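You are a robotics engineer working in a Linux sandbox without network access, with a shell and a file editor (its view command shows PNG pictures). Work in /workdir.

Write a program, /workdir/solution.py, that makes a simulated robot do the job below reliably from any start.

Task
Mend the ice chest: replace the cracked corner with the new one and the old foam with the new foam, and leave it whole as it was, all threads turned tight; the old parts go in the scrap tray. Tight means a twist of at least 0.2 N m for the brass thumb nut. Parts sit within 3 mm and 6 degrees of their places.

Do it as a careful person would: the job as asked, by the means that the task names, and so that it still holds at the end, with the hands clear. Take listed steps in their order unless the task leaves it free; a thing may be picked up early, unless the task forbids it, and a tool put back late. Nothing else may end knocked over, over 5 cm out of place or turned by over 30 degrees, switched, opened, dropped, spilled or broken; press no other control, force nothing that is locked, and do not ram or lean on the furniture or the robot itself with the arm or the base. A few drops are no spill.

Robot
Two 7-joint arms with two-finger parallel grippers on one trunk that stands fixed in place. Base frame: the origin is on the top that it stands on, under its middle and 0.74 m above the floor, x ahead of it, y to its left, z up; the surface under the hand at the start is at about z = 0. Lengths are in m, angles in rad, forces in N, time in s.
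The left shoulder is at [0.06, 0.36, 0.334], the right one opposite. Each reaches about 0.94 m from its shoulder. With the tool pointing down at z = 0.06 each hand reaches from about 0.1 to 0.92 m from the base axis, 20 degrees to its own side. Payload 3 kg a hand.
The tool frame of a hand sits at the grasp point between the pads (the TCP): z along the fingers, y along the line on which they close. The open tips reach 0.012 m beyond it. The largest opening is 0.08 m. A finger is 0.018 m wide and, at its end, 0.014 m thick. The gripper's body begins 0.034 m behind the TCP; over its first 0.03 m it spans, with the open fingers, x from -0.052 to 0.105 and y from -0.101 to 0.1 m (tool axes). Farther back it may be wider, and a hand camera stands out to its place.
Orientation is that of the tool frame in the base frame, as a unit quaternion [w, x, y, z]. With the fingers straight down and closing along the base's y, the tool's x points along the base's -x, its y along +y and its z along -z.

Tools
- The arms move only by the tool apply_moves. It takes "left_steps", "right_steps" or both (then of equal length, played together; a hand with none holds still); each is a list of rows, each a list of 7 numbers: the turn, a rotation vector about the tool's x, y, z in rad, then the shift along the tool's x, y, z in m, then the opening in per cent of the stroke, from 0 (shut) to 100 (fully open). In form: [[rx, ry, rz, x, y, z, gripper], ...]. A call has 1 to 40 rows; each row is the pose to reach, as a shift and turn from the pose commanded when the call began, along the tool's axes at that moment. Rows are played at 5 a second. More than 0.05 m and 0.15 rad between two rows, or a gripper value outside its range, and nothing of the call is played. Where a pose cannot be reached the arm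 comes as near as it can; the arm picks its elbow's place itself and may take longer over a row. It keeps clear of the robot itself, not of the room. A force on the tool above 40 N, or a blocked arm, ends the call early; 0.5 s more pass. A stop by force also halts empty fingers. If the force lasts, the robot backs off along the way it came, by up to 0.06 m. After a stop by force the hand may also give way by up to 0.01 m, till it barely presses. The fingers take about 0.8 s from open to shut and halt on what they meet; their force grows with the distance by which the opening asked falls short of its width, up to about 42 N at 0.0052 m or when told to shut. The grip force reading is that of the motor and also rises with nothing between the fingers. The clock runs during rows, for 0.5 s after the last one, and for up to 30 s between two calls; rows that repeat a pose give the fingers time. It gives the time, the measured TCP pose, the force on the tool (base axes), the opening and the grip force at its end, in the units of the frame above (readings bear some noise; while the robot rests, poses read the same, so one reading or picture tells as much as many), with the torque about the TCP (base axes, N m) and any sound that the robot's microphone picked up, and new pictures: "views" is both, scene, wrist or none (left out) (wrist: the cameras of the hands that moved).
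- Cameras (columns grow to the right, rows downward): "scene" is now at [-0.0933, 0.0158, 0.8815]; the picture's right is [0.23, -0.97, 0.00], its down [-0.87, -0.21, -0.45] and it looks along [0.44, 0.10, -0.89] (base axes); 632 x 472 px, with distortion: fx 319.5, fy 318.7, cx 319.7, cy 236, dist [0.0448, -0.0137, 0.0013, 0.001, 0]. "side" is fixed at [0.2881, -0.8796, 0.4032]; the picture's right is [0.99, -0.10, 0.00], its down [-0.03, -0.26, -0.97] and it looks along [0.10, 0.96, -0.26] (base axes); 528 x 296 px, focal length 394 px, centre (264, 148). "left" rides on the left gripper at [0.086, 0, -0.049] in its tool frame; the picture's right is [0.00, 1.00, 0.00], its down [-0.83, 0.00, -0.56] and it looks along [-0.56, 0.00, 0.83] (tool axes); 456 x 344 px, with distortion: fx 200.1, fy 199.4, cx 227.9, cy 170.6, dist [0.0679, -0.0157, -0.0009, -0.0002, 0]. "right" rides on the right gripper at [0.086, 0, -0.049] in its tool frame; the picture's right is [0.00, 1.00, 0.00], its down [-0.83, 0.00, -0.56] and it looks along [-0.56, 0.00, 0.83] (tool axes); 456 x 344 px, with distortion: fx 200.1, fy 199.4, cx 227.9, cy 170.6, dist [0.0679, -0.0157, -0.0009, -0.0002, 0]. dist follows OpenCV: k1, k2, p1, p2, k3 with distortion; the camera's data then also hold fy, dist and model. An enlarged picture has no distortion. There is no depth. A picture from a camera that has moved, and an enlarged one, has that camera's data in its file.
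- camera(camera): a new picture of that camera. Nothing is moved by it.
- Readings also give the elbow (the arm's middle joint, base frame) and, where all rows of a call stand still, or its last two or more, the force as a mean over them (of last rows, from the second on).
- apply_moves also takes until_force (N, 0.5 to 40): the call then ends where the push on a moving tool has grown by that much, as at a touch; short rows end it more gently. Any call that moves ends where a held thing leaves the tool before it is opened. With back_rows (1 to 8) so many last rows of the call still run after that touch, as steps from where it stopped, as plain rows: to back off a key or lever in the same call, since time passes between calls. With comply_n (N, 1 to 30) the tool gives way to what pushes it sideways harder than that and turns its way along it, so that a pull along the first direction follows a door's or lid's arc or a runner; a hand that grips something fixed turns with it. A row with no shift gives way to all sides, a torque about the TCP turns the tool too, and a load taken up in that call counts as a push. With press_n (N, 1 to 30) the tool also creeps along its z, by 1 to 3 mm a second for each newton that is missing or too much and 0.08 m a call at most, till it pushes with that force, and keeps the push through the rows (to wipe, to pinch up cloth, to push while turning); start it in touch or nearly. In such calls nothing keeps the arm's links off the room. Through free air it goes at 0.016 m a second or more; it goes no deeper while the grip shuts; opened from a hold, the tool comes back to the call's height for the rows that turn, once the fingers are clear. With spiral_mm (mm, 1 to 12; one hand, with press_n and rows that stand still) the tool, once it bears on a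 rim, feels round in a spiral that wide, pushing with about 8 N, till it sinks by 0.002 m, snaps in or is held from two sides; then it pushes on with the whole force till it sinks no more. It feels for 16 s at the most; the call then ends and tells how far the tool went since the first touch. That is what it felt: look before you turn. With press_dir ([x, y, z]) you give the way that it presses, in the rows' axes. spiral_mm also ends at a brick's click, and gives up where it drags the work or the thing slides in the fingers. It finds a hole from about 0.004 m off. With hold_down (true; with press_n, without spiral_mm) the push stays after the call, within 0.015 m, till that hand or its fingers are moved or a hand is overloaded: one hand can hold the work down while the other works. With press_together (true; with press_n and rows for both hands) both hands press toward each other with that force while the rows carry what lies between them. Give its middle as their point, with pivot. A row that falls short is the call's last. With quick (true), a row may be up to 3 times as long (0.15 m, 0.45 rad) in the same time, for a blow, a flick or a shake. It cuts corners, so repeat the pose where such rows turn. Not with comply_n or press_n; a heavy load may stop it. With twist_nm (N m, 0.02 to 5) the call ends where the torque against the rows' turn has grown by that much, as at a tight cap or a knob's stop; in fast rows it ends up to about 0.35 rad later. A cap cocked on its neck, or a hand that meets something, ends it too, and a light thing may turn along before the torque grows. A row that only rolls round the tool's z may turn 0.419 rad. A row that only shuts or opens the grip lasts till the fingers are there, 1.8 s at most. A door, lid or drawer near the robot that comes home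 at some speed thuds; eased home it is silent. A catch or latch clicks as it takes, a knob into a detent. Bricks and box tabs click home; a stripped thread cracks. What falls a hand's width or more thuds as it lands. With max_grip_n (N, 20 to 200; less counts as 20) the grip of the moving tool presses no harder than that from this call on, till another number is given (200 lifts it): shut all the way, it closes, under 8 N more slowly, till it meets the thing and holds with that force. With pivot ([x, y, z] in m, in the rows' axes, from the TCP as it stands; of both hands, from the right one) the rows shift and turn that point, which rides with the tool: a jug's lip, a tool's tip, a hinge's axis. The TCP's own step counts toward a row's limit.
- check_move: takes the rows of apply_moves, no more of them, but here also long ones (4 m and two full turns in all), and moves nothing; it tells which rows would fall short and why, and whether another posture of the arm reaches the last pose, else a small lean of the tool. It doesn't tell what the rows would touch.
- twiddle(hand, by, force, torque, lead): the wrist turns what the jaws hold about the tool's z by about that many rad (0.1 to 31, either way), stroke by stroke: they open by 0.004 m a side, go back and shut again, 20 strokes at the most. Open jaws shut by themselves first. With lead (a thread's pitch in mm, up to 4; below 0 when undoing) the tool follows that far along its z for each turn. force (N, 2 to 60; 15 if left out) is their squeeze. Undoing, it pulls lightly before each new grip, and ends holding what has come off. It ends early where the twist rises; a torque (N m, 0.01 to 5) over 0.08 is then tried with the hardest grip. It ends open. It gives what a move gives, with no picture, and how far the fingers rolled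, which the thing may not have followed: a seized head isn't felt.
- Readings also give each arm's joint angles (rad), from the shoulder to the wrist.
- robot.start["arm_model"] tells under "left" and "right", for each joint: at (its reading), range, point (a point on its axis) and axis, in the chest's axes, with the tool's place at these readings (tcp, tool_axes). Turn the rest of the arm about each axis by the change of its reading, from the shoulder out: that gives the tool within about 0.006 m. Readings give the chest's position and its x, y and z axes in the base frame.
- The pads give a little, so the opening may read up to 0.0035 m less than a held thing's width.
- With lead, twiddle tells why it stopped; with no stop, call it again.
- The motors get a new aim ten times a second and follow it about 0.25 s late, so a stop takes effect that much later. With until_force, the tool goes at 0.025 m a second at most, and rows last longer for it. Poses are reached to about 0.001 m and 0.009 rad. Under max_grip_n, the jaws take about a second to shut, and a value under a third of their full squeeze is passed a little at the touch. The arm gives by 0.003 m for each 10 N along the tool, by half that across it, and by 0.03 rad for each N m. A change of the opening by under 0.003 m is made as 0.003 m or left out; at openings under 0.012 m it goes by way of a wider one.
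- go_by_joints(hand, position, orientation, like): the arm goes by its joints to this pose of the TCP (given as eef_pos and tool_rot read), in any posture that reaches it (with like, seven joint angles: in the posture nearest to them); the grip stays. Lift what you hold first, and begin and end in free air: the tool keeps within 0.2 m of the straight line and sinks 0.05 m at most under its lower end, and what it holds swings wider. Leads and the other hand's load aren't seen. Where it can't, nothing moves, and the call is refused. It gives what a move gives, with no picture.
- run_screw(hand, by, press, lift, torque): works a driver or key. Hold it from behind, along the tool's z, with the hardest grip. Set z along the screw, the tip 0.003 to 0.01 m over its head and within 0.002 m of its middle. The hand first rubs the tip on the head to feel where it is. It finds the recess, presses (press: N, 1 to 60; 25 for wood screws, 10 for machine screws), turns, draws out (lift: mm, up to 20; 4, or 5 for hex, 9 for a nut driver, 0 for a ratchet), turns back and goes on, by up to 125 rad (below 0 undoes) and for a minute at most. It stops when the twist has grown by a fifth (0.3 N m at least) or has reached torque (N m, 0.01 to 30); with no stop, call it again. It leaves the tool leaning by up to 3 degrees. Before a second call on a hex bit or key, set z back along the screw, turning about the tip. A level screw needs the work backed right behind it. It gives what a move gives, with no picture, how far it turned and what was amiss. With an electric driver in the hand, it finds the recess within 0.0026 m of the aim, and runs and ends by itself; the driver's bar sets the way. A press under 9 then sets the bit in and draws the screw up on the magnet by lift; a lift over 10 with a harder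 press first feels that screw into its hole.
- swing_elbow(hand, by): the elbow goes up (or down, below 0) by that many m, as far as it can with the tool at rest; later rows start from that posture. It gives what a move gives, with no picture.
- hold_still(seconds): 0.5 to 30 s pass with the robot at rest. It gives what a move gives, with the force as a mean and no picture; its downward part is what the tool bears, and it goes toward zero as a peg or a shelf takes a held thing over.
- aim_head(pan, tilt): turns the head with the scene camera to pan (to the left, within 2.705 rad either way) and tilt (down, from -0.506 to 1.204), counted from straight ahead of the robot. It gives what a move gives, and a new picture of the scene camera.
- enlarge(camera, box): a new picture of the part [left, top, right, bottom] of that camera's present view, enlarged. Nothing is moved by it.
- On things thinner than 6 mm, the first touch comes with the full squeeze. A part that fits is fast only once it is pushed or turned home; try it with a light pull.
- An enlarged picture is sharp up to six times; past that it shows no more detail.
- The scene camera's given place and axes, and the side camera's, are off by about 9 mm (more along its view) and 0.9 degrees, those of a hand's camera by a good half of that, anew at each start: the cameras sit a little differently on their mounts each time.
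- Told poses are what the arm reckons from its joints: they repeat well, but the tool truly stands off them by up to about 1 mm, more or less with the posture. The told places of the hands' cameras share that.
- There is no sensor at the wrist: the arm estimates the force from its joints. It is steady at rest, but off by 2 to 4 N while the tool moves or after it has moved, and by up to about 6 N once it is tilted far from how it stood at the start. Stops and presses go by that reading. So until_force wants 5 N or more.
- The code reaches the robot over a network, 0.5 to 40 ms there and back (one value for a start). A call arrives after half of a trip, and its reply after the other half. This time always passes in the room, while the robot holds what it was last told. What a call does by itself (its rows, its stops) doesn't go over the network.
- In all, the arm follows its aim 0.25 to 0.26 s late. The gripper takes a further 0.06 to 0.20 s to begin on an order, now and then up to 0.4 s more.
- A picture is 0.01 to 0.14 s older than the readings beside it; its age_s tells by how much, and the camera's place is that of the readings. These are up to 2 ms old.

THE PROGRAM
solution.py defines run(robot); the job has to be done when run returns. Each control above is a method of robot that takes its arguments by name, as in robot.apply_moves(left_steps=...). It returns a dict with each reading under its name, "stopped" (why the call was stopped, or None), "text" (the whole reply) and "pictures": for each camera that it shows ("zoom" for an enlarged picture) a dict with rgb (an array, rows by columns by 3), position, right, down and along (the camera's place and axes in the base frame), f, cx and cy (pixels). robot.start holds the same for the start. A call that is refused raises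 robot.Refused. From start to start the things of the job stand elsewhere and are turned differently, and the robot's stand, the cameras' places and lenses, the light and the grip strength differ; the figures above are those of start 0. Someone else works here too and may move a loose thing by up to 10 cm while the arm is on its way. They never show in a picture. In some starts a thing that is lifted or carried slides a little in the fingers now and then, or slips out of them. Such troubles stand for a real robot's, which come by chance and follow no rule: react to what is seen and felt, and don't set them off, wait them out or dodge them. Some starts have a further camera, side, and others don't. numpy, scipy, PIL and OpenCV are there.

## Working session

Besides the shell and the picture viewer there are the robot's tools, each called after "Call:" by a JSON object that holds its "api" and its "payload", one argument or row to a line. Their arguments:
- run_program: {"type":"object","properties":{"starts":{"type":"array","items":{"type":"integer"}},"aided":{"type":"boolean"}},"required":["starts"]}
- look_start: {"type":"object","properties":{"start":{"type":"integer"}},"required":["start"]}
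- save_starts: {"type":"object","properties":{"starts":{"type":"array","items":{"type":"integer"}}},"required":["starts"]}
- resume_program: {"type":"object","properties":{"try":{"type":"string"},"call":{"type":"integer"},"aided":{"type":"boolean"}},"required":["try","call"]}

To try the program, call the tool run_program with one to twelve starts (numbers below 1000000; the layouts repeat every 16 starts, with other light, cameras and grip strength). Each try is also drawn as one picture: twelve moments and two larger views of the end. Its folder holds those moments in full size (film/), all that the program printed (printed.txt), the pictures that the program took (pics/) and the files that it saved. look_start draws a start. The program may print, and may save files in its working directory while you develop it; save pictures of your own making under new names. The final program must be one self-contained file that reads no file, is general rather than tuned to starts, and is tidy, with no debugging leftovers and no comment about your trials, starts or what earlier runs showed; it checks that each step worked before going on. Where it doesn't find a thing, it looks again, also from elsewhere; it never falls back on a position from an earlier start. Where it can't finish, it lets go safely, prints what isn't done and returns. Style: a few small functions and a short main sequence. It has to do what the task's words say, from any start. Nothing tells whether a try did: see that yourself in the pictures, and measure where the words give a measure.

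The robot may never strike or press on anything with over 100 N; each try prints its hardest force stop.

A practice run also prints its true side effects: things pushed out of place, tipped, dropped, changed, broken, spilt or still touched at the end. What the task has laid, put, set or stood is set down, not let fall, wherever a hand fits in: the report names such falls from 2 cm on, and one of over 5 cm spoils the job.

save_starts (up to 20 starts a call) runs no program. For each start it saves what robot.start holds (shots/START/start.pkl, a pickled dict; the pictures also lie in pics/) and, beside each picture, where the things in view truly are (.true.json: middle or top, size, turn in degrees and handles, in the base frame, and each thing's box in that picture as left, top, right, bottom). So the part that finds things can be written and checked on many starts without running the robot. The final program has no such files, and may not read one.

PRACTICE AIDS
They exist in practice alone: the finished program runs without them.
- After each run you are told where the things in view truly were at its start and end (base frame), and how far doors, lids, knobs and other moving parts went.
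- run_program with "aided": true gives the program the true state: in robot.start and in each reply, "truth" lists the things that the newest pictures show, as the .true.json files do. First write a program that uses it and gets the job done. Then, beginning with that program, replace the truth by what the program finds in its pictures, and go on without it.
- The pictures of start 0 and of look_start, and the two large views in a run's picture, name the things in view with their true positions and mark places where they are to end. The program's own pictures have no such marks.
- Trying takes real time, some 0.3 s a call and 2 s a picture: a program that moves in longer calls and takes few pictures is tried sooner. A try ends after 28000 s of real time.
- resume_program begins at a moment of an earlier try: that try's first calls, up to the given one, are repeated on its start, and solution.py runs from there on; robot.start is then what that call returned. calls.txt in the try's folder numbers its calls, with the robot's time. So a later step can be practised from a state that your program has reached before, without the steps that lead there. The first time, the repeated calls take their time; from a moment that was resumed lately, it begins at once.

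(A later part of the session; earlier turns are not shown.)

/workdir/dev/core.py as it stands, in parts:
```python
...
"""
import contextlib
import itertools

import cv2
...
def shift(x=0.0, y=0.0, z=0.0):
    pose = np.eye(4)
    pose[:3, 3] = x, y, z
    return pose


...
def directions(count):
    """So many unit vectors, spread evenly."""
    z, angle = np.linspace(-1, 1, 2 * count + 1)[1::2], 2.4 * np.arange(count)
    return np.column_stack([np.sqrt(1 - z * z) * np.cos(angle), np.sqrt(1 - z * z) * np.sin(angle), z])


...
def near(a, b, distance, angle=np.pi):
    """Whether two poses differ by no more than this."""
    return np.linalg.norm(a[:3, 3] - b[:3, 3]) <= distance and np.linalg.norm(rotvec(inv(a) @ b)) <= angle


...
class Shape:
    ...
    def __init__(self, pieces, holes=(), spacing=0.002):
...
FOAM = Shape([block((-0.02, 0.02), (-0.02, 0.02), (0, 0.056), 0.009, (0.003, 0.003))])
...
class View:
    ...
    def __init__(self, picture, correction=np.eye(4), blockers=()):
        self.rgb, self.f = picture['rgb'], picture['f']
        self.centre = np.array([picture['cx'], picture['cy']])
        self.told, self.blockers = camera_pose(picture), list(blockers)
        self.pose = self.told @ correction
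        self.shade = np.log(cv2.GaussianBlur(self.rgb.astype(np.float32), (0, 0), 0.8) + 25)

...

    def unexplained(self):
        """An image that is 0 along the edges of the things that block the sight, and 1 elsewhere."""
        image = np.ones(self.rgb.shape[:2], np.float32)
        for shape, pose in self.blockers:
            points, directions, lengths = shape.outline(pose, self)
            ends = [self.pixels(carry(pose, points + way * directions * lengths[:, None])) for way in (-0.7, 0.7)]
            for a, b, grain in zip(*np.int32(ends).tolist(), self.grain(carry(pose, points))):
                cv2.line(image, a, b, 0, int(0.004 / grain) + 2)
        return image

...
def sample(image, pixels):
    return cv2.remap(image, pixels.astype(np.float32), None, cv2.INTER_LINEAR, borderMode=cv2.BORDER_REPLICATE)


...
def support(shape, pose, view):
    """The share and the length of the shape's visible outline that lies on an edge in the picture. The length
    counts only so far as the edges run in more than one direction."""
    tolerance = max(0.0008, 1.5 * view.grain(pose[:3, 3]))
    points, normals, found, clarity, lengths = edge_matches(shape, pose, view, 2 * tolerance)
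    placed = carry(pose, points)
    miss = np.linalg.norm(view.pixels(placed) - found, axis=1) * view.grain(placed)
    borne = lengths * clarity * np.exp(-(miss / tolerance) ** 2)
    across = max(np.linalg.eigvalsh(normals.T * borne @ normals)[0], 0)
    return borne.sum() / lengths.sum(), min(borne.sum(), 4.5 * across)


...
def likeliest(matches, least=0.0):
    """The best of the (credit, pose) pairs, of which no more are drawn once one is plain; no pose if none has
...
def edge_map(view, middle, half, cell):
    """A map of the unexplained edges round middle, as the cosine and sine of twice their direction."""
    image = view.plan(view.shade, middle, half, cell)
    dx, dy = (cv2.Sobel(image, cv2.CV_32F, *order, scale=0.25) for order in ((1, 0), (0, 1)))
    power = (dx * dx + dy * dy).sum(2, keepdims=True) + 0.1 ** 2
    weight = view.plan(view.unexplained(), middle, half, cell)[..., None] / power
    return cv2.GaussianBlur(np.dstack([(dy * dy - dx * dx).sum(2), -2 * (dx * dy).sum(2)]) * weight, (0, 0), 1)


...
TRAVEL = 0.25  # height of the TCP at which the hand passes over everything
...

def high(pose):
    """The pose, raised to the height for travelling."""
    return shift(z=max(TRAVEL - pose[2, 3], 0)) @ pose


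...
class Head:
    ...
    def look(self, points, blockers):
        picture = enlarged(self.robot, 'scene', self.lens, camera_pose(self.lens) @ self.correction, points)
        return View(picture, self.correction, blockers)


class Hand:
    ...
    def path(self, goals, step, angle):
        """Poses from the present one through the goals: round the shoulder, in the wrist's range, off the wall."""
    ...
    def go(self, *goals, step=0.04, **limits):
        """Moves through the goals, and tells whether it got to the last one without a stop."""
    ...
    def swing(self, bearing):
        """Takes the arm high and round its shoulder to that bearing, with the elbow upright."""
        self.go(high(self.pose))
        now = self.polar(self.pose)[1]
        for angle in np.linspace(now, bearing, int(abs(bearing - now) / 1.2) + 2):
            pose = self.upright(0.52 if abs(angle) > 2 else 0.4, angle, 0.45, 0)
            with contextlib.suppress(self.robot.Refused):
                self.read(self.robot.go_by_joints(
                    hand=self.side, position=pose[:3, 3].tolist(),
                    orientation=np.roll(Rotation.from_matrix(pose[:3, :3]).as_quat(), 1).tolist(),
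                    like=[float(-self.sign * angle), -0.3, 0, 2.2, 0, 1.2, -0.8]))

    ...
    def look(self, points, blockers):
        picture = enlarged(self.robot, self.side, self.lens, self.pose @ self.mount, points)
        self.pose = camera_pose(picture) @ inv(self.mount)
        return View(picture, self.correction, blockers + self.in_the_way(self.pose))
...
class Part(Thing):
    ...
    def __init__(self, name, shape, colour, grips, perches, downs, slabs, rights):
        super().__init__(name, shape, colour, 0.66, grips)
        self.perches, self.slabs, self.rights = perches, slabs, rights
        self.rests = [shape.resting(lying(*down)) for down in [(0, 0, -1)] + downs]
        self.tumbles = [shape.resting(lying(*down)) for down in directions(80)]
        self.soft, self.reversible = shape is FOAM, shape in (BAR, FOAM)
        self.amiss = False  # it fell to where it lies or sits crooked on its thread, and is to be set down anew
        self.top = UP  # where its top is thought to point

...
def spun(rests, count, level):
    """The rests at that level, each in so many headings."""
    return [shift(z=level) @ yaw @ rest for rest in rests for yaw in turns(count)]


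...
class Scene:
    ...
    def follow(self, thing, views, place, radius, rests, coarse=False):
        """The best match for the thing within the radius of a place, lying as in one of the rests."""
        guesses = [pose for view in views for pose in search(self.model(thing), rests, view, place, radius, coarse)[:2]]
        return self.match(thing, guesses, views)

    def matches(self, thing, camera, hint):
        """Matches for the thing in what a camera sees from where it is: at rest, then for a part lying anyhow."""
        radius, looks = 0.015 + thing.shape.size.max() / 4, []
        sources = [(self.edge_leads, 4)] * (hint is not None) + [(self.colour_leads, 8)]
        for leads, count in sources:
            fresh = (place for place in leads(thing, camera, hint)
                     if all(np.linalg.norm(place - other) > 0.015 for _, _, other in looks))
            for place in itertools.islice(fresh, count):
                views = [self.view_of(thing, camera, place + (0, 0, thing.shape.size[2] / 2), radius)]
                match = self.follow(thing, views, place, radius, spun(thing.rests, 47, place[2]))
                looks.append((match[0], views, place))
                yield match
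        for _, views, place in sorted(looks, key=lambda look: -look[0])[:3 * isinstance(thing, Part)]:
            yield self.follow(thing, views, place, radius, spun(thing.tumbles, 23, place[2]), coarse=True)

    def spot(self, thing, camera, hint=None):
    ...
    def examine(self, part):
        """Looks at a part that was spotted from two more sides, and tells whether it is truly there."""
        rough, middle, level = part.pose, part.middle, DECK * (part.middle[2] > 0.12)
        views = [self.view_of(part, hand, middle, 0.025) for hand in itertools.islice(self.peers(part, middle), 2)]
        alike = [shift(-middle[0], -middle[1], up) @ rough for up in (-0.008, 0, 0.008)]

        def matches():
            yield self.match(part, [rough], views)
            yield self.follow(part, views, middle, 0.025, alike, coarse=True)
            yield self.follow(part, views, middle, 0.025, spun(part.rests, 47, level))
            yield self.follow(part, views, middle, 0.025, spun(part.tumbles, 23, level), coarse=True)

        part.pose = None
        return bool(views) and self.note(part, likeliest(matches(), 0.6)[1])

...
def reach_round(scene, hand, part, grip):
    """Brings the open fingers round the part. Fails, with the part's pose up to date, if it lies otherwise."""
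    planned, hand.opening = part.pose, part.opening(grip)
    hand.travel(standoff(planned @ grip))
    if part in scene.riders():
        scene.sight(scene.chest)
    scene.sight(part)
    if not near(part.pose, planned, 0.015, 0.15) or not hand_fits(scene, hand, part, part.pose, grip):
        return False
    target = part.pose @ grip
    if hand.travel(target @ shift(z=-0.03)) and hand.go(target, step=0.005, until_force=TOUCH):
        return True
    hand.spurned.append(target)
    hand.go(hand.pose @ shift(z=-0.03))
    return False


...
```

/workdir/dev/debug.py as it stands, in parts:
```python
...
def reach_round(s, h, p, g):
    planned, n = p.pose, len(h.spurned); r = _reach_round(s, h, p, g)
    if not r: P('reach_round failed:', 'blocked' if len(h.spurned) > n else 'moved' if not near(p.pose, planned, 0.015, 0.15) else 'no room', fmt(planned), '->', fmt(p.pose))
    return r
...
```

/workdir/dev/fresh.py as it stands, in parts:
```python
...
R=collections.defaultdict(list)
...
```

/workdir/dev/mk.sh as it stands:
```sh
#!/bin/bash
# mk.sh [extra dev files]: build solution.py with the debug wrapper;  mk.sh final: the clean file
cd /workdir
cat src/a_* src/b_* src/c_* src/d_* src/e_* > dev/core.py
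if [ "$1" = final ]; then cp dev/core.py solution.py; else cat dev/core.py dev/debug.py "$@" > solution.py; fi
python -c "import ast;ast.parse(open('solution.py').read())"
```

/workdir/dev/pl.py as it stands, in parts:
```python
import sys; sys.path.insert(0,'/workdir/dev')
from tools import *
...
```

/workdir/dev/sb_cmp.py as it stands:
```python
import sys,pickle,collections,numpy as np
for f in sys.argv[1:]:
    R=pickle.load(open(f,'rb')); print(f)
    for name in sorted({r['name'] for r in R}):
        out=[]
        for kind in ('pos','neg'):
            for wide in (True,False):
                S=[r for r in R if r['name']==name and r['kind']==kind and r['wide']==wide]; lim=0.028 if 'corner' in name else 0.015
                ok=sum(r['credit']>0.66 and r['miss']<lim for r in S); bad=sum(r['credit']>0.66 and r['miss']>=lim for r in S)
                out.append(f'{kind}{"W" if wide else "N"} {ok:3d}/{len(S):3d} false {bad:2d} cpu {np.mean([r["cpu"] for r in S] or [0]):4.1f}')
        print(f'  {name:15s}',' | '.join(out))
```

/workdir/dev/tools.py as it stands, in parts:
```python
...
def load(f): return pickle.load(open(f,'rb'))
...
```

```bash
cd /workdir; cat >> dev/fresh.py <<'EOF'
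for k in R:
    if k[1]=='FOAM' and k[2]: print(k,sorted((l[1],l[0]) for l in R[k]))
print(np.quantile([l[1] for l in R['019x','FOAM',False]],[.25,.5,.75,.9,1]))
import pickle
for f in ('re_n','rd_w'):
    print(f,sorted(round(float(r['credit']),2) for r in pickle.load(open(f'/tmp/w/{f}.pkl','rb')) if 'foam' in r['name'] and r['kind']=='pos' and r['miss']<0.015 and 0.6<r['credit']))
EOF
python dev/fresh.py | tail -6
```

```text
('017', 'FOAM', np.True_) [(0.83, 0.36), (0.86, 0.27), (0.88, 0.47), (0.89, 0.37), (0.9, 0.28), (0.9, 0.37), (0.9, 0.37), (0.91, 0.4), (0.91, 0.4), (0.91, 0.42), (0.91, 0.42), (0.91, 0.45), (0.91, 0.46), (0.91, 0.52), (0.93, 0.43), (0.94, 0.26), (0.95, 0.33), (0.95, 0.38), (0.95, 0.41), (0.95, 0.57), (0.96, 0.58), (0.97, 0.56), (0.98, 0.6), (0.99, 0.57)]
('019x', 'FOAM', np.True_) [(0.66, 0.04), (0.67, 0.21), (0.67, 0.23), (0.69, 0.04), (0.72, 0.0), (0.72, 0.22), (0.74, 0.01), (0.74, 0.22), (0.74, 0.22), (0.75, 0.07), (0.75, 0.23), (0.75, 0.23), (0.76, 0.24), (0.78, 0.05), (0.79, 0.23), (0.8, 0.01), (0.82, 0.01), (0.82, 0.02)]
('018', 'FOAM', np.True_) [(0.74, 0.35)]
[0.65  0.685 0.73  0.76  0.96 ]
re_n [0.77, 0.8, 0.8, 0.82, 0.83, 0.84, 0.85, 0.85, 0.85, 0.86, 0.87, 0.88, 0.88, 0.88, 0.89, 0.9, 0.9, 0.91, 0.91, 0.91, 0.92, 0.92, 0.92, 0.92, 0.93, 0.93, 0.93, 0.93, 0.94, 0.94, 0.94, 0.95, 0.95, 0.95, 0.95, 0.95, 0.96, 0.96, 0.96, 0.96, 0.96, 0.97, 0.97, 0.97, 0.97, 0.98, 0.98, 0.98]
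rd_w [0.69, 0.72, 0.73, 0.74, 0.75, 0.8, 0.84, 0.85, 0.85, 0.86, 0.87, 0.87, 0.87, 0.88, 0.91, 0.92, 0.93, 0.94, 0.94, 0.95, 0.95, 0.96, 0.96, 0.96, 0.96, 0.96, 0.96, 0.96, 0.97, 0.97, 0.97, 0.97, 0.98, 0.98, 0.98, 0.98, 0.98, 0.98]
```

```bash
cd /workdir; cat > /tmp/w/e46.py <<'EOF'
import sys; sys.path.insert(0,'/workdir/dev'); from ed import *
sub(A,'import contextlib\n','import contextlib\nimport functools\n')
sub(C,'    def unexplained(self):','    @functools.cached_property\n    def unexplained(self):')
sub(C,'view.unexplained()','view.unexplained')
sub(C,'''    """The share and the length of the shape's visible outline that lies on an edge in the picture. The length
    counts only so far as the edges run in more than one direction."""''','''    """The share and the length of the shape's visible outline that lies on an edge in the picture. The share
    counts less if other things explain those edges, and the length only so far as they run in several directions."""''')
sub(C,'''    return borne.sum() / lengths.sum(), min(borne.sum(), 4.5 * across)''','''    own = borne @ sample(view.unexplained, found[None])[0] / lengths.sum()
    return borne.sum() / lengths.sum() * min(1, 0.5 + 2 * own), min(borne.sum(), 4.5 * across)''')
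sub(E,'super().__init__(name, shape, colour, 0.66, grips)','super().__init__(name, shape, colour, 0.78 if shape is FOAM else 0.66, grips)  # its empty pocket looks alike')
sub(E,'likeliest(matches(), 0.6)[1])','likeliest(matches(), part.sure - 0.06)[1])')
sub(E,'''        for _, views, place in sorted(looks, key=lambda look: -look[0])[:3 * isinstance(thing, Part)]:
            yield self.follow(thing, views, place, radius, spun(thing.tumbles, 23, place[2]), coarse=True)
''','''        for merit, views, place in sorted(looks, key=lambda look: -look[0])[:2]:
            if isinstance(thing, Part) and merit > 0.12:
                yield self.follow(thing, views, place, radius, spun(thing.tumbles, 23, place[2]), coarse=True)
''')
sub(E,'near(part.pose, planned, 0.015, 0.15)','near(part.pose, planned, 0.015, 0.3)')
sub(D,'''def high(pose):
    """The pose, raised to the height for travelling."""
    return shift(z=max(TRAVEL - pose[2, 3], 0)) @ pose''','''def high(pose, height=TRAVEL):
    """The pose, raised to the height for travelling."""
    return shift(z=max(height - pose[2, 3], 0)) @ pose''')
sub(D,'''        self.go(high(self.pose))
        now =''','''        self.go(high(self.pose), high(self.pose, 0.36))
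        now =''')
EOF
python /tmp/w/e46.py; sed -i 's/near(p.pose, planned, 0.015, 0.15)/near(p.pose, planned, 0.015, 0.3)/' dev/debug.py; dev/mk.sh; awk 'length>120{print FILENAME": "FNR}' src/*.py; python dev/cr_cmp.py /tmp/w/core_f.py dev/core.py; timeout 400 python dev/sb_run.py dev/core.py /tmp/w/rg.pkl "kind=='pos' and k%9==0"; python dev/sb_cmp.py /tmp/w/rg.pkl
```

```text
('WHOLE', '(190, 180, 165)') 394 old [0.51 0.55 0.69] new [0.51 0.55 0.69] []
('TRAY', '(122, 52, 43)') 49 old [0.5  0.61 0.74] new [0.5  0.61 0.74] []
('STAND', '(52, 52, 48)') 27 old [0.5  0.52 0.66] new [0.5  0.52 0.66] []
('FOAM', '(220, 190, 105)') 52 old [0.59 0.88 0.97] new [0.59 0.88 0.97] []
('CORNER', '(205, 195, 180)') 80 old [0.51 0.58 0.88] new [0.38 0.57 0.88] [('/017_start307/v025', 0.75, 0.38)]
('NUT', '[(150, 110, 40), (225, 205, 110)]') 335 old [0.52 0.85 0.94] new [0.52 0.85 0.94] []
('BAR', '(170, 160, 150)') 78 old [0.72 0.85 0.92] new [0.72 0.85 0.92] []
('CORNER', '(165, 145, 100)') 67 old [0.62 0.83 0.91] new [0.62 0.83 0.91] []
('FOAM', '(110, 80, 45)') 37 old [0.87 0.89 0.94] new [0.87 0.89 0.94] []
/tmp/w/rg.pkl
  clamp bar       posW  12/ 14 false  0 cpu 12.4 | posN   2/  4 false  0 cpu  6.5 | negW   0/  0 false  0 cpu  0.0 | negN   0/  0 false  0 cpu  0.0
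  cracked corner  posW   7/  9 false  1 cpu 27.5 | posN   2/  2 false  0 cpu 16.6 | negW   0/  0 false  0 cpu  0.0 | negN   0/  0 false  0 cpu  0.0
  new corner      posW   7/  7 false  0 cpu 21.2 | posN   0/  0 false  0 cpu  0.0 | negW   0/  0 false  0 cpu  0.0 | negN   0/  0 false  0 cpu  0.0
  new foam        posW   2/  3 false  0 cpu  2.4 | posN   3/  3 false  0 cpu  1.2 | negW   0/  0 false  0 cpu  0.0 | negN   0/  0 false  0 cpu  0.0
  old foam        posW   0/  1 false  0 cpu  4.7 | posN   1/  1 false  0 cpu 12.7 | negW   0/  0 false  0 cpu  0.0 | negN   0/  0 false  0 cpu  0.0
  thumb nut       posW   6/  7 false  0 cpu  6.1 | posN  13/ 13 false  0 cpu  1.2 | negW   0/  0 false  0 cpu  0.0 | negN   0/  0 false  0 cpu  0.0
```

```bash
cd /workdir; rm -rf /tmp/src_v44; cp -r src /tmp/src_v44; dev/mk.sh
```

```text
(no output)
```

Call:
{"api": "run_program", "payload": {
  "starts": [1004,1005,1006,1007,1008,1009,1010,1011,1012,1013,1014,1015]
}}

```text
start 1004: the program ran to its end; ended at 1256 s after 357 calls; force stops 0; side effects: none; picture: runs/020_start1004/film.png
truly, at the start (base frame, m): ice chest middle [0.286, 0.2, 0.089], turned -124.0 degrees; new corner middle [0.224, -0.117, 0.016], turned -9.0 degrees; new foam middle [0.123, -0.018, 0.028], turned 12.0 degrees; clamp bar middle [0.222, 0.152, 0.16], turned -79.0 degrees; brass thumb nut middle [0.213, 0.195, 0.17], turned -124.0 degrees; brass thumb nut middle [0.231, 0.109, 0.17], turned -124.0 degrees; cracked corner middle [0.192, 0.146, 0.152], turned -124.0 degrees; corner scrap top [0.452, -0.143, 0.004], turned -96.0 degrees; chest leaflet middle [0.649, -0.13, 0.133], turned -89.0 degrees; scrap tray middle [0.452, -0.143, 0.015], turned -96.0 degrees
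truly, at the end (base frame, m): ice chest middle [0.277, 0.189, 0.089], turned -123.0 degrees; new corner middle [0.184, 0.135, 0.152], turned -122.0 degrees; new foam middle [0.165, 0.13, 0.144], turned -33.0 degrees; clamp bar middle [0.213, 0.139, 0.159], turned -78.0 degrees; brass thumb nut middle [0.205, 0.184, 0.17], turned -147.0 degrees; brass thumb nut middle [0.223, 0.098, 0.17], turned -48.0 degrees; cracked corner middle [0.461, -0.108, 0.02], turned 177.0 degrees; old foam middle [0.448, -0.191, 0.032], turned 173.0 degrees; corner scrap top [0.452, -0.143, 0.004], turned -96.0 degrees

start 1005: the program ran to its end; ended at 1329 s after 412 calls; force stops 0; side effects: none; picture: runs/020_start1005/film.png
truly, at the start (base frame, m): ice chest middle [0.346, 0.132, 0.089], turned -47.0 degrees; new corner middle [0.255, -0.241, 0.016], turned 178.0 degrees; new foam middle [0.135, -0.125, 0.028], turned 129.0 degrees; clamp bar middle [0.378, 0.059, 0.16], turned -2.0 degrees; brass thumb nut middle [0.334, 0.061, 0.17], turned -47.0 degrees; brass thumb nut middle [0.422, 0.058, 0.17], turned -47.0 degrees; cracked corner middle [0.377, 0.029, 0.152], turned -47.0 degrees; corner scrap top [0.444, -0.216, 0.004], turned -91.0 degrees; chest leaflet middle [0.642, -0.28, 0.133], turned -88.0 degrees
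truly, at the end (base frame, m): ice chest middle [0.344, 0.124, 0.089], turned -49.0 degrees; new corner middle [0.372, 0.018, 0.152], turned -48.0 degrees; new foam middle [0.371, 0.0, 0.144], turned 131.0 degrees; clamp bar middle [0.375, 0.05, 0.159], turned -3.0 degrees; brass thumb nut middle [0.33, 0.053, 0.17], turned -61.0 degrees; brass thumb nut middle [0.417, 0.047, 0.17], turned -88.0 degrees; cracked corner middle [0.459, -0.157, 0.02], turned -136.0 degrees; old foam middle [0.443, -0.251, 0.032], turned -136.0 degrees; corner scrap top [0.444, -0.216, 0.004], turned -91.0 degrees

start 1006: the program ran to its end; ended at 1100 s after 335 calls; force stops 0; side effects: none; picture: runs/020_start1006/film.png
truly, at the start (base frame, m): ice chest middle [0.318, 0.167, 0.089], turned -103.0 degrees; new corner middle [0.138, -0.044, 0.016], turned -5.0 degrees; new foam middle [0.304, -0.079, 0.028], turned -113.0 degrees; clamp bar middle [0.275, 0.1, 0.16], turned -58.0 degrees; brass thumb nut middle [0.252, 0.138, 0.17], turned -103.0 degrees; brass thumb nut middle [0.298, 0.063, 0.17], turned -103.0 degrees; cracked corner middle [0.249, 0.084, 0.152], turned -103.0 degrees; corner scrap top [0.443, -0.215, 0.004], turned -88.0 degrees; chest leaflet middle [0.644, -0.242, 0.133], turned -89.0 degrees; scrap tray middle [0.443, -0.215, 0.015], turned -88.0 degrees
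truly, at the end (base frame, m): ice chest middle [0.317, 0.154, 0.089], turned -101.0 degrees; new corner middle [0.251, 0.067, 0.152], turned -101.0 degrees; new foam middle [0.235, 0.057, 0.144], turned -101.0 degrees; clamp bar middle [0.278, 0.084, 0.159], turned -57.0 degrees; brass thumb nut middle [0.252, 0.122, 0.17], turned 64.0 degrees; brass thumb nut middle [0.302, 0.049, 0.17], turned -134.0 degrees; cracked corner middle [0.451, -0.169, 0.02], turned -133.0 degrees; old foam middle [0.444, -0.261, 0.032], turned -133.0 degrees; corner scrap top [0.443, -0.215, 0.004], turned -88.0 degrees

start 1007: the program ran to its end; ended at 2363 s after 592 calls; force stops 1, the hardest at 40 N; side effects: none; picture: runs/020_start1007/film.png
truly, at the start (base frame, m): ice chest middle [0.154, 0.1, 0.089], turned -89.0 degrees; new corner middle [0.365, -0.047, 0.016], turned 168.0 degrees; new foam middle [0.12, -0.137, 0.028], turned -151.0 degrees; clamp bar middle [0.128, 0.025, 0.16], turned -44.0 degrees; brass thumb nut middle [0.097, 0.056, 0.17], turned -89.0 degrees; brass thumb nut middle [0.16, -0.006, 0.17], turned -89.0 degrees; cracked corner middle [0.107, 0.003, 0.152], turned -89.0 degrees; corner scrap top [0.445, -0.278, 0.004], turned -98.0 degrees; chest leaflet middle [0.644, -0.223, 0.133], turned -89.0 degrees; scrap tray middle [0.445, -0.278, 0.015], turned -98.0 degrees; lid liner middle [0.355, -0.498, 0.016], turned 0.0 degrees
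truly, at the end (base frame, m): ice chest middle [0.149, 0.087, 0.089], turned -87.0 degrees; new corner middle [0.106, -0.012, 0.152], turned -87.0 degrees; new foam middle [0.094, -0.025, 0.144], turned 92.0 degrees; clamp bar middle [0.126, 0.011, 0.159], turned -42.0 degrees; brass thumb nut middle [0.094, 0.04, 0.17], turned -103.0 degrees; brass thumb nut middle [0.159, -0.019, 0.17], turned 88.0 degrees; cracked corner middle [0.457, -0.245, 0.02], turned 175.0 degrees; old foam middle [0.439, -0.325, 0.032], turned 126.0 degrees; corner scrap top [0.445, -0.278, 0.004], turned -98.0 degrees

start 1008: the program ran to its end; ended at 1112 s after 331 calls; force stops 0; side effects: none; picture: runs/020_start1008/film.png
truly, at the start (base frame, m): ice chest middle [0.406, 0.22, 0.089], turned -95.0 degrees; new corner middle [0.127, -0.001, 0.016], turned -6.0 degrees; new foam middle [0.22, 0.151, 0.028], turned -117.0 degrees; clamp bar middle [0.373, 0.148, 0.16], turned -50.0 degrees; brass thumb nut middle [0.344, 0.182, 0.17], turned -95.0 degrees; brass thumb nut middle [0.401, 0.114, 0.17], turned -95.0 degrees; cracked corner middle [0.35, 0.128, 0.152], turned -95.0 degrees; corner scrap top [0.45, -0.116, 0.004], turned -86.0 degrees; chest leaflet middle [0.642, -0.175, 0.133], turned -88.0 degrees; scrap tray middle [0.45, -0.116, 0.015], turned -86.0 degrees
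truly, at the end (base frame, m): ice chest middle [0.401, 0.216, 0.089], turned -96.0 degrees; new corner middle [0.344, 0.124, 0.152], turned -96.0 degrees; new foam middle [0.33, 0.113, 0.144], turned -6.0 degrees; clamp bar middle [0.367, 0.145, 0.159], turned -50.0 degrees; brass thumb nut middle [0.34, 0.178, 0.17], turned -118.0 degrees; brass thumb nut middle [0.395, 0.11, 0.17], turned 172.0 degrees; cracked corner middle [0.451, -0.068, 0.02], turned -133.0 degrees; old foam middle [0.453, -0.162, 0.032], turned -86.0 degrees; corner scrap top [0.45, -0.116, 0.004], turned -86.0 degrees

start 1009: the program ran to its end; ended at 1252 s after 392 calls; force stops 0; side effects: none; picture: runs/020_start1009/film.png
truly, at the start (base frame, m): ice chest middle [0.218, 0.125, 0.089], turned -59.0 degrees; new corner middle [0.18, -0.26, 0.016], turned 101.0 degrees; new foam middle [0.42, 0.169, 0.028], turned 121.0 degrees; clamp bar middle [0.233, 0.047, 0.16], turned -14.0 degrees; brass thumb nut middle [0.191, 0.058, 0.17], turned -59.0 degrees; brass thumb nut middle [0.276, 0.036, 0.17], turned -59.0 degrees; cracked corner middle [0.226, 0.017, 0.152], turned -59.0 degrees; corner scrap top [0.443, -0.232, 0.004], turned -87.0 degrees; chest leaflet middle [0.637, -0.188, 0.133], turned -90.0 degrees; scrap tray middle [0.443, -0.232, 0.015], turned -87.0 degrees
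truly, at the end (base frame, m): ice chest middle [0.217, 0.127, 0.089], turned -60.0 degrees; new corner middle [0.223, 0.02, 0.152], turned -59.0 degrees; new foam middle [0.219, 0.002, 0.144], turned 30.0 degrees; clamp bar middle [0.231, 0.048, 0.159], turned -15.0 degrees; brass thumb nut middle [0.189, 0.06, 0.17], turned -60.0 degrees; brass thumb nut middle [0.274, 0.037, 0.17], turned -99.0 degrees; cracked corner middle [0.451, -0.186, 0.02], turned -132.0 degrees; old foam middle [0.446, -0.277, 0.032], turned -132.0 degrees; corner scrap top [0.443, -0.232, 0.004], turned -87.0 degrees

start 1010: the program ran to its end; ended at 1320 s after 383 calls; force stops 0; side effects: none; picture: runs/020_start1010/film.png
truly, at the start (base frame, m): ice chest middle [0.314, 0.116, 0.089], turned -29.0 degrees; new corner middle [0.343, -0.177, 0.039], turned -90.0 degrees; new foam middle [0.214, -0.098, 0.028], turned 112.0 degrees; clamp bar middle [0.367, 0.056, 0.16], turned 16.0 degrees; brass thumb nut middle [0.325, 0.044, 0.17], turned -29.0 degrees; brass thumb nut middle [0.41, 0.068, 0.17], turned -29.0 degrees; cracked corner middle [0.376, 0.027, 0.152], turned -29.0 degrees; corner scrap top [0.46, -0.22, 0.004], turned -90.0 degrees; chest leaflet middle [0.641, -0.24, 0.133], turned -92.0 degrees; scrap tray middle [0.46, -0.22, 0.015], turned -90.0 degrees
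truly, at the end (base frame, m): ice chest middle [0.311, 0.111, 0.089], turned -31.0 degrees; new corner middle [0.369, 0.021, 0.152], turned -30.0 degrees; new foam middle [0.374, 0.002, 0.144], turned 60.0 degrees; clamp bar middle [0.362, 0.051, 0.159], turned 14.0 degrees; brass thumb nut middle [0.319, 0.039, 0.17], turned -36.0 degrees; brass thumb nut middle [0.404, 0.061, 0.17], turned 132.0 degrees; cracked corner middle [0.447, -0.267, 0.02], turned 46.0 degrees; old foam middle [0.459, -0.176, 0.032], turned 0.0 degrees; corner scrap top [0.46, -0.22, 0.004], turned -90.0 degrees

start 1011: the program ran to its end; ended at 1173 s after 339 calls; force stops 0; side effects: none; picture: runs/020_start1011/film.png
truly, at the start (base frame, m): ice chest middle [0.313, 0.158, 0.089], turned -71.0 degrees; new corner middle [0.343, -0.177, 0.039], turned -90.0 degrees; new foam middle [0.192, -0.136, 0.028], turned -38.0 degrees; clamp bar middle [0.312, 0.079, 0.16], turned -26.0 degrees; brass thumb nut middle [0.272, 0.098, 0.17], turned -71.0 degrees; brass thumb nut middle [0.351, 0.059, 0.17], turned -71.0 degrees; cracked corner middle [0.298, 0.052, 0.152], turned -71.0 degrees; corner scrap top [0.467, -0.256, 0.004], turned -90.0 degrees; chest leaflet middle [0.642, -0.24, 0.133], turned -90.0 degrees; scrap tray middle [0.467, -0.256, 0.015], turned -90.0 degrees
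truly, at the end (base frame, m): ice chest middle [0.312, 0.154, 0.089], turned -71.0 degrees; new corner middle [0.297, 0.048, 0.152], turned -71.0 degrees; new foam middle [0.289, 0.031, 0.144], turned 19.0 degrees; clamp bar middle [0.313, 0.075, 0.159], turned -26.0 degrees; brass thumb nut middle [0.272, 0.094, 0.17], turned -173.0 degrees; brass thumb nut middle [0.351, 0.055, 0.17], turned 160.0 degrees; cracked corner middle [0.479, -0.207, 0.02], turned -134.0 degrees; old foam middle [0.465, -0.301, 0.032], turned -136.0 degrees; corner scrap top [0.467, -0.256, 0.004], turned -90.0 degrees

start 1012: the program ran to its end; ended at 1170 s after 365 calls; force stops 0; side effects: none; picture: runs/020_start1012/film.png
truly, at the start (base frame, m): ice chest middle [0.279, 0.24, 0.089], turned -98.0 degrees; new corner middle [0.195, -0.016, 0.016], turned -69.0 degrees; new foam middle [0.222, -0.167, 0.028], turned -20.0 degrees; clamp bar middle [0.243, 0.17, 0.16], turned -53.0 degrees; brass thumb nut middle [0.216, 0.205, 0.17], turned -98.0 degrees; brass thumb nut middle [0.269, 0.135, 0.17], turned -98.0 degrees; cracked corner middle [0.218, 0.151, 0.152], turned -98.0 degrees; corner scrap top [0.459, -0.142, 0.004], turned -89.0 degrees; chest leaflet middle [0.639, -0.096, 0.133], turned -90.0 degrees
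truly, at the end (base frame, m): ice chest middle [0.28, 0.235, 0.089], turned -98.0 degrees; new corner middle [0.219, 0.146, 0.152], turned -98.0 degrees; new foam middle [0.203, 0.135, 0.144], turned -8.0 degrees; clamp bar middle [0.244, 0.165, 0.159], turned -53.0 degrees; brass thumb nut middle [0.217, 0.2, 0.17], turned 79.0 degrees; brass thumb nut middle [0.27, 0.13, 0.17], turned 74.0 degrees; cracked corner middle [0.473, -0.093, 0.02], turned -132.0 degrees; old foam middle [0.46, -0.187, 0.032], turned -134.0 degrees; corner scrap top [0.459, -0.142, 0.004], turned -89.0 degrees

start 1013: the program ran to its end; ended at 1297 s after 355 calls; force stops 0; side effects: none; picture: runs/020_start1013/film.png
truly, at the start (base frame, m): ice chest middle [0.367, 0.17, 0.089], turned -115.0 degrees; new corner middle [0.343, -0.077, 0.039], turned -90.0 degrees; new foam middle [0.251, -0.096, 0.028], turned -170.0 degrees; clamp bar middle [0.311, 0.114, 0.16], turned -70.0 degrees; brass thumb nut middle [0.296, 0.155, 0.17], turned -115.0 degrees; brass thumb nut middle [0.326, 0.072, 0.17], turned -115.0 degrees; cracked corner middle [0.283, 0.103, 0.152], turned -115.0 degrees; corner scrap top [0.46, -0.12, 0.004], turned -90.0 degrees; chest leaflet middle [0.647, -0.079, 0.133], turned -90.0 degrees; scrap tray middle [0.46, -0.12, 0.015], turned -90.0 degrees
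truly, at the end (base frame, m): ice chest middle [0.358, 0.165, 0.089], turned -116.0 degrees; new corner middle [0.273, 0.099, 0.152], turned -116.0 degrees; new foam middle [0.254, 0.093, 0.144], turned -26.0 degrees; clamp bar middle [0.302, 0.11, 0.159], turned -71.0 degrees; brass thumb nut middle [0.287, 0.15, 0.17], turned -154.0 degrees; brass thumb nut middle [0.316, 0.067, 0.17], turned 60.0 degrees; cracked corner middle [0.468, -0.084, 0.02], turned -177.0 degrees; old foam middle [0.462, -0.168, 0.032], turned 180.0 degrees; corner scrap top [0.46, -0.12, 0.004], turned -90.0 degrees

start 1014: the program ran to its end; ended at 1184 s after 339 calls; force stops 0; side effects: none; picture: runs/020_start1014/film.png
truly, at the start (base frame, m): ice chest middle [0.321, 0.177, 0.089], turned -45.0 degrees; new corner middle [0.343, -0.177, 0.039], turned -90.0 degrees; new foam middle [0.212, -0.152, 0.028], turned 0.0 degrees; clamp bar middle [0.356, 0.105, 0.16], turned 0.0 degrees; brass thumb nut middle [0.312, 0.105, 0.17], turned -45.0 degrees; brass thumb nut middle [0.4, 0.106, 0.17], turned -45.0 degrees; cracked corner middle [0.356, 0.075, 0.152], turned -45.0 degrees; corner scrap top [0.464, -0.215, 0.004], turned -92.0 degrees; chest leaflet middle [0.648, -0.234, 0.133], turned -89.0 degrees; scrap tray middle [0.464, -0.215, 0.015], turned -92.0 degrees
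truly, at the end (base frame, m): ice chest middle [0.325, 0.173, 0.089], turned -44.0 degrees; new corner middle [0.361, 0.071, 0.152], turned -45.0 degrees; new foam middle [0.362, 0.052, 0.144], turned 46.0 degrees; clamp bar middle [0.361, 0.102, 0.159], turned 0.0 degrees; brass thumb nut middle [0.316, 0.101, 0.17], turned -50.0 degrees; brass thumb nut middle [0.404, 0.102, 0.17], turned -90.0 degrees; cracked corner middle [0.476, -0.169, 0.02], turned -135.0 degrees; old foam middle [0.463, -0.26, 0.032], turned -136.0 degrees; corner scrap top [0.464, -0.215, 0.004], turned -92.0 degrees

start 1015: the program ran to its end; ended at 1093 s after 331 calls; force stops 0; side effects: none; picture: runs/020_start1015/film.png
truly, at the start (base frame, m): ice chest middle [0.335, 0.203, 0.089], turned -105.0 degrees; new corner middle [0.119, -0.073, 0.016], turned 41.0 degrees; new foam middle [0.292, -0.02, 0.028], turned 92.0 degrees; clamp bar middle [0.29, 0.137, 0.16], turned -60.0 degrees; brass thumb nut middle [0.268, 0.175, 0.17], turned -105.0 degrees; brass thumb nut middle [0.312, 0.099, 0.17], turned -105.0 degrees; cracked corner middle [0.264, 0.122, 0.152], turned -105.0 degrees; corner scrap top [0.451, -0.193, 0.004], turned -92.0 degrees; chest leaflet middle [0.642, -0.152, 0.133], turned -89.0 degrees; scrap tray middle [0.451, -0.193, 0.015], turned -92.0 degrees
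truly, at the end (base frame, m): ice chest middle [0.331, 0.197, 0.089], turned -104.0 degrees; new corner middle [0.261, 0.114, 0.152], turned -104.0 degrees; new foam middle [0.244, 0.105, 0.144], turned 76.0 degrees; clamp bar middle [0.287, 0.13, 0.159], turned -59.0 degrees; brass thumb nut middle [0.265, 0.169, 0.17], turned 74.0 degrees; brass thumb nut middle [0.31, 0.093, 0.17], turned -119.0 degrees; cracked corner middle [0.464, -0.146, 0.02], turned -136.0 degrees; old foam middle [0.45, -0.238, 0.032], turned -138.0 degrees; corner scrap top [0.451, -0.193, 0.004], turned -92.0 degrees
```

```bash
cd /workdir/runs; python ../dev/eps.py 020_* 2>&1 | grep -v "^$" | cut -c1-330; cat 020_*/printed.txt | head; grep -h "limit" 020_start1007/log.txt | cut -c1-330; for r in 020_*; do echo -n "$r: "; grep "twiddle 31 the twist" $r/log.txt | wc -l | tr '\n' ' '; grep -c "find !!!!" $r/log.txt; done
```

```text
== 020_start1004
98 thumb nut: R put(258,207,152 l0)
319 thumb nut: R SLIP put(258,120,152 l0) - R~ put(307,172,152 l0)
550 clamp bar: R put(309,230,153 l0)
568 ked corner: R put(449,-94,30 l23)
631 old foam: R put(448,-192,5 l0)
695 new foam: R put(172,135,117 l0)
725 new corner: R put(171,136,153 l0)
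750 clamp bar: R put(219,145,155 l0)
773 thumb nut: R put(210,188,171 l0) R R R
1002 thumb nut: R put(230,97,172 l0) R R R
== 020_start1005
94 thumb nut: R put(328,104,152 l0)
302 thumb nut: R put(372,142,152 l0)
504 clamp bar: R put(317,160,152 l0)
527 ked corner: R SLIP ? put(370,0,153 l0) R put(441,-157,29 l23)
628 old foam: R put(443,-252,4 l0)
684 new foam: R m x R put(370,1,116 l3)
762 new corner: L m x L put(370,-1,154 l0)
856 clamp bar: R put(374,50,155 l0)
904 thumb nut: R put(329,53,170 l0) R R R
1109 thumb nut: R put(417,48,170 l0) R R R
== 020_start1006
101 thumb nut: R put(292,164,152 l0)
305 thumb nut: R put(351,144,152 l0)
507 clamp bar: R put(331,200,152 l0)
525 ked corner: R put(435,-168,28 l22)
568 old foam: R put(445,-260,4 l0)
599 new foam: R put(235,60,116 l0)
623 new corner: R put(234,60,153 l0)
651 clamp bar: R put(278,88,156 l0)
674 thumb nut: R put(253,125,169 l0) R R R
883 thumb nut: R put(303,51,169 l0) R R R
== 020_start1007
143 thumb nut: R put(129,93,152 l0)
411 thumb nut: R put(188,93,152 l0)
616 clamp bar: R put(159,145,154 l0)
634 ked corner: R put(446,-232,28 l23)
723 old foam: R put(440,-325,4 l0)
790 new foam: - - L~r put(406,191,1 l0) R L! L! L! L! put(406,192,0 l0) L put(93,-12,117 l0)
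997 new corner: R put(95,-12,153 l0)
1046 clamp bar: R put(129,23,156 l0)
1067 thumb nut: R put(98,54,171 l0) R R R
1292 thumb nut: R put(96,50,170 l0) R R R
1726 thumb nut: R put(97,42,171 l0) R R R
2146 thumb nut: R put(160,-18,170 l0) R R R
== 020_start1008
92 thumb nut: R put(379,215,152 l0)
307 thumb nut: R put(436,208,152 l0)
515 clamp bar: R put(412,261,152 l0)
534 ked corner: R put(435,-69,29 l22)
575 old foam: R put(453,-162,4 l0)
604 new foam: R put(332,111,117 l4)
635 new corner: R put(331,112,153 l0)
662 clamp bar: R put(371,145,155 l0)
684 thumb nut: R put(341,179,170 l0) R R R
888 thumb nut: R put(397,111,170 l0) R R R
== 020_start1009
116 thumb nut: R put(197,106,152 l0)
331 thumb nut: R put(248,136,152 l0)
540 clamp bar: R put(198,164,152 l0)
559 ked corner: R put(433,-186,28 l22)
601 old foam: R put(446,-276,4 l0)
630 new foam: R put(220,-3,117 l0)
661 new corner: L L! L! L! put(220,4,154 l0)
771 clamp bar: R put(233,50,155 l0)
821 thumb nut: R put(190,62,169 l0) R R R
1026 thumb nut: R put(275,40,169 l0) R R R
== 020_start1010
147 thumb nut: R put(304,89,152 l0)
366 thumb nut: R put(333,140,153 l0)
559 clamp bar: R put(275,139,152 l0)
580 ked corner: R put(465,-268,30 l22)
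656 old foam: R put(459,-176,4 l0)
713 new foam: R put(376,3,117 l0)
740 new corner: R put(380,3,153 l0) R put(377,4,153 l0)
834 clamp bar: R put(364,53,155 l0)
855 thumb nut: R put(320,41,170 l0) R R R
1071 thumb nut: R put(404,62,170 l0) R R R
== 020_start1011
150 thumb nut: R put(290,144,152 l0)
360 thumb nut: R put(347,163,152 l0)
558 clamp bar: R put(302,201,152 l0)
576 ked corner: R put(461,-206,29 l23)
620 old foam: R put(465,-302,4 l0)
679 new foam: R put(289,33,118 l0)
705 new corner: R put(287,33,152 l0)
730 clamp bar: R put(313,78,155 l0)
752 thumb nut: R put(272,97,169 l0) R R R
957 thumb nut: R put(352,57,169 l0) R R R
== 020_start1012
137 thumb nut: R put(254,238,152 l0)
340 thumb nut: R put(312,227,152 l0)
537 clamp bar: R put(289,281,152 l0)
556 ked corner: R put(455,-93,28 l22)
599 old foam: R put(460,-187,4 l0)
629 new foam: R m x R put(201,136,116 l1)
675 new corner: R m x R put(202,135,153 l0)
724 clamp bar: R put(243,166,155 l0)
748 thumb nut: R put(216,201,170 l0) R R R
950 thumb nut: R put(270,131,170 l0) R R R
== 020_start1013
141 thumb nut: R put(339,175,153 l0)
354 thumb nut: R put(392,149,153 l0)
553 clamp bar: R put(386,206,152 l0)
571 ked corner: R put(455,-71,29 l22)
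642 old foam: R put(462,-168,4 l0)
707 new foam: R put(262,93,116 l1)
738 new corner: R n x R put(262,93,152 l1)
838 clamp bar: R put(309,111,156 l0)
860 thumb nut: R put(293,151,171 l0) R R R
1080 thumb nut: R put(322,66,170 l0) R R R
== 020_start1014
138 thumb nut: R put(308,153,152 l0)
355 thumb nut: R put(352,193,152 l0)
564 clamp bar: R put(293,208,152 l0)
587 ked corner: R put(459,-167,30 l22)
629 old foam: R put(464,-260,4 l0)
687 new foam: R put(358,52,117 l0)
714 new corner: R put(357,52,153 l0)
739 clamp bar: R put(358,103,155 l0)
766 thumb nut: R put(313,103,170 l0) R R R
968 thumb nut: R put(403,102,172 l0) R R R
== 020_start1015
94 thumb nut: R put(306,201,152 l0)
297 thumb nut: R put(363,186,152 l0)
507 clamp bar: R put(347,241,152 l0)
524 ked corner: R put(446,-146,29 l22)
567 old foam: R put(450,-238,4 l0)
597 new foam: R put(245,106,117 l0)
622 new corner: R put(246,106,153 l0)
654 clamp bar: R put(289,132,155 l0)
679 thumb nut: R put(266,170,170 l0) R R R
877 thumb nut: R put(310,94,170 l0) R R R
[2100.9]    #513 twiddle 31 the force on the tool passed its limit at 40 N (the readings are from after the stop); the commanded pose is now the measured one 15.882 6 [0.0882, 0.0434, 0.1894] [-0.22, 0.07, 0.0] 0.0193 [] {'stops so far': '1, the hardest at 40 N'}
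020_start1004: 2 3
020_start1005: 2 5
020_start1006: 2 2
020_start1007: 4 3
020_start1008: 2 2
020_start1009: 2 2
020_start1010: 2 4
020_start1011: 2 2
020_start1012: 2 4
020_start1013: 2 3
020_start1014: 2 2
020_start1015: 2 2
```

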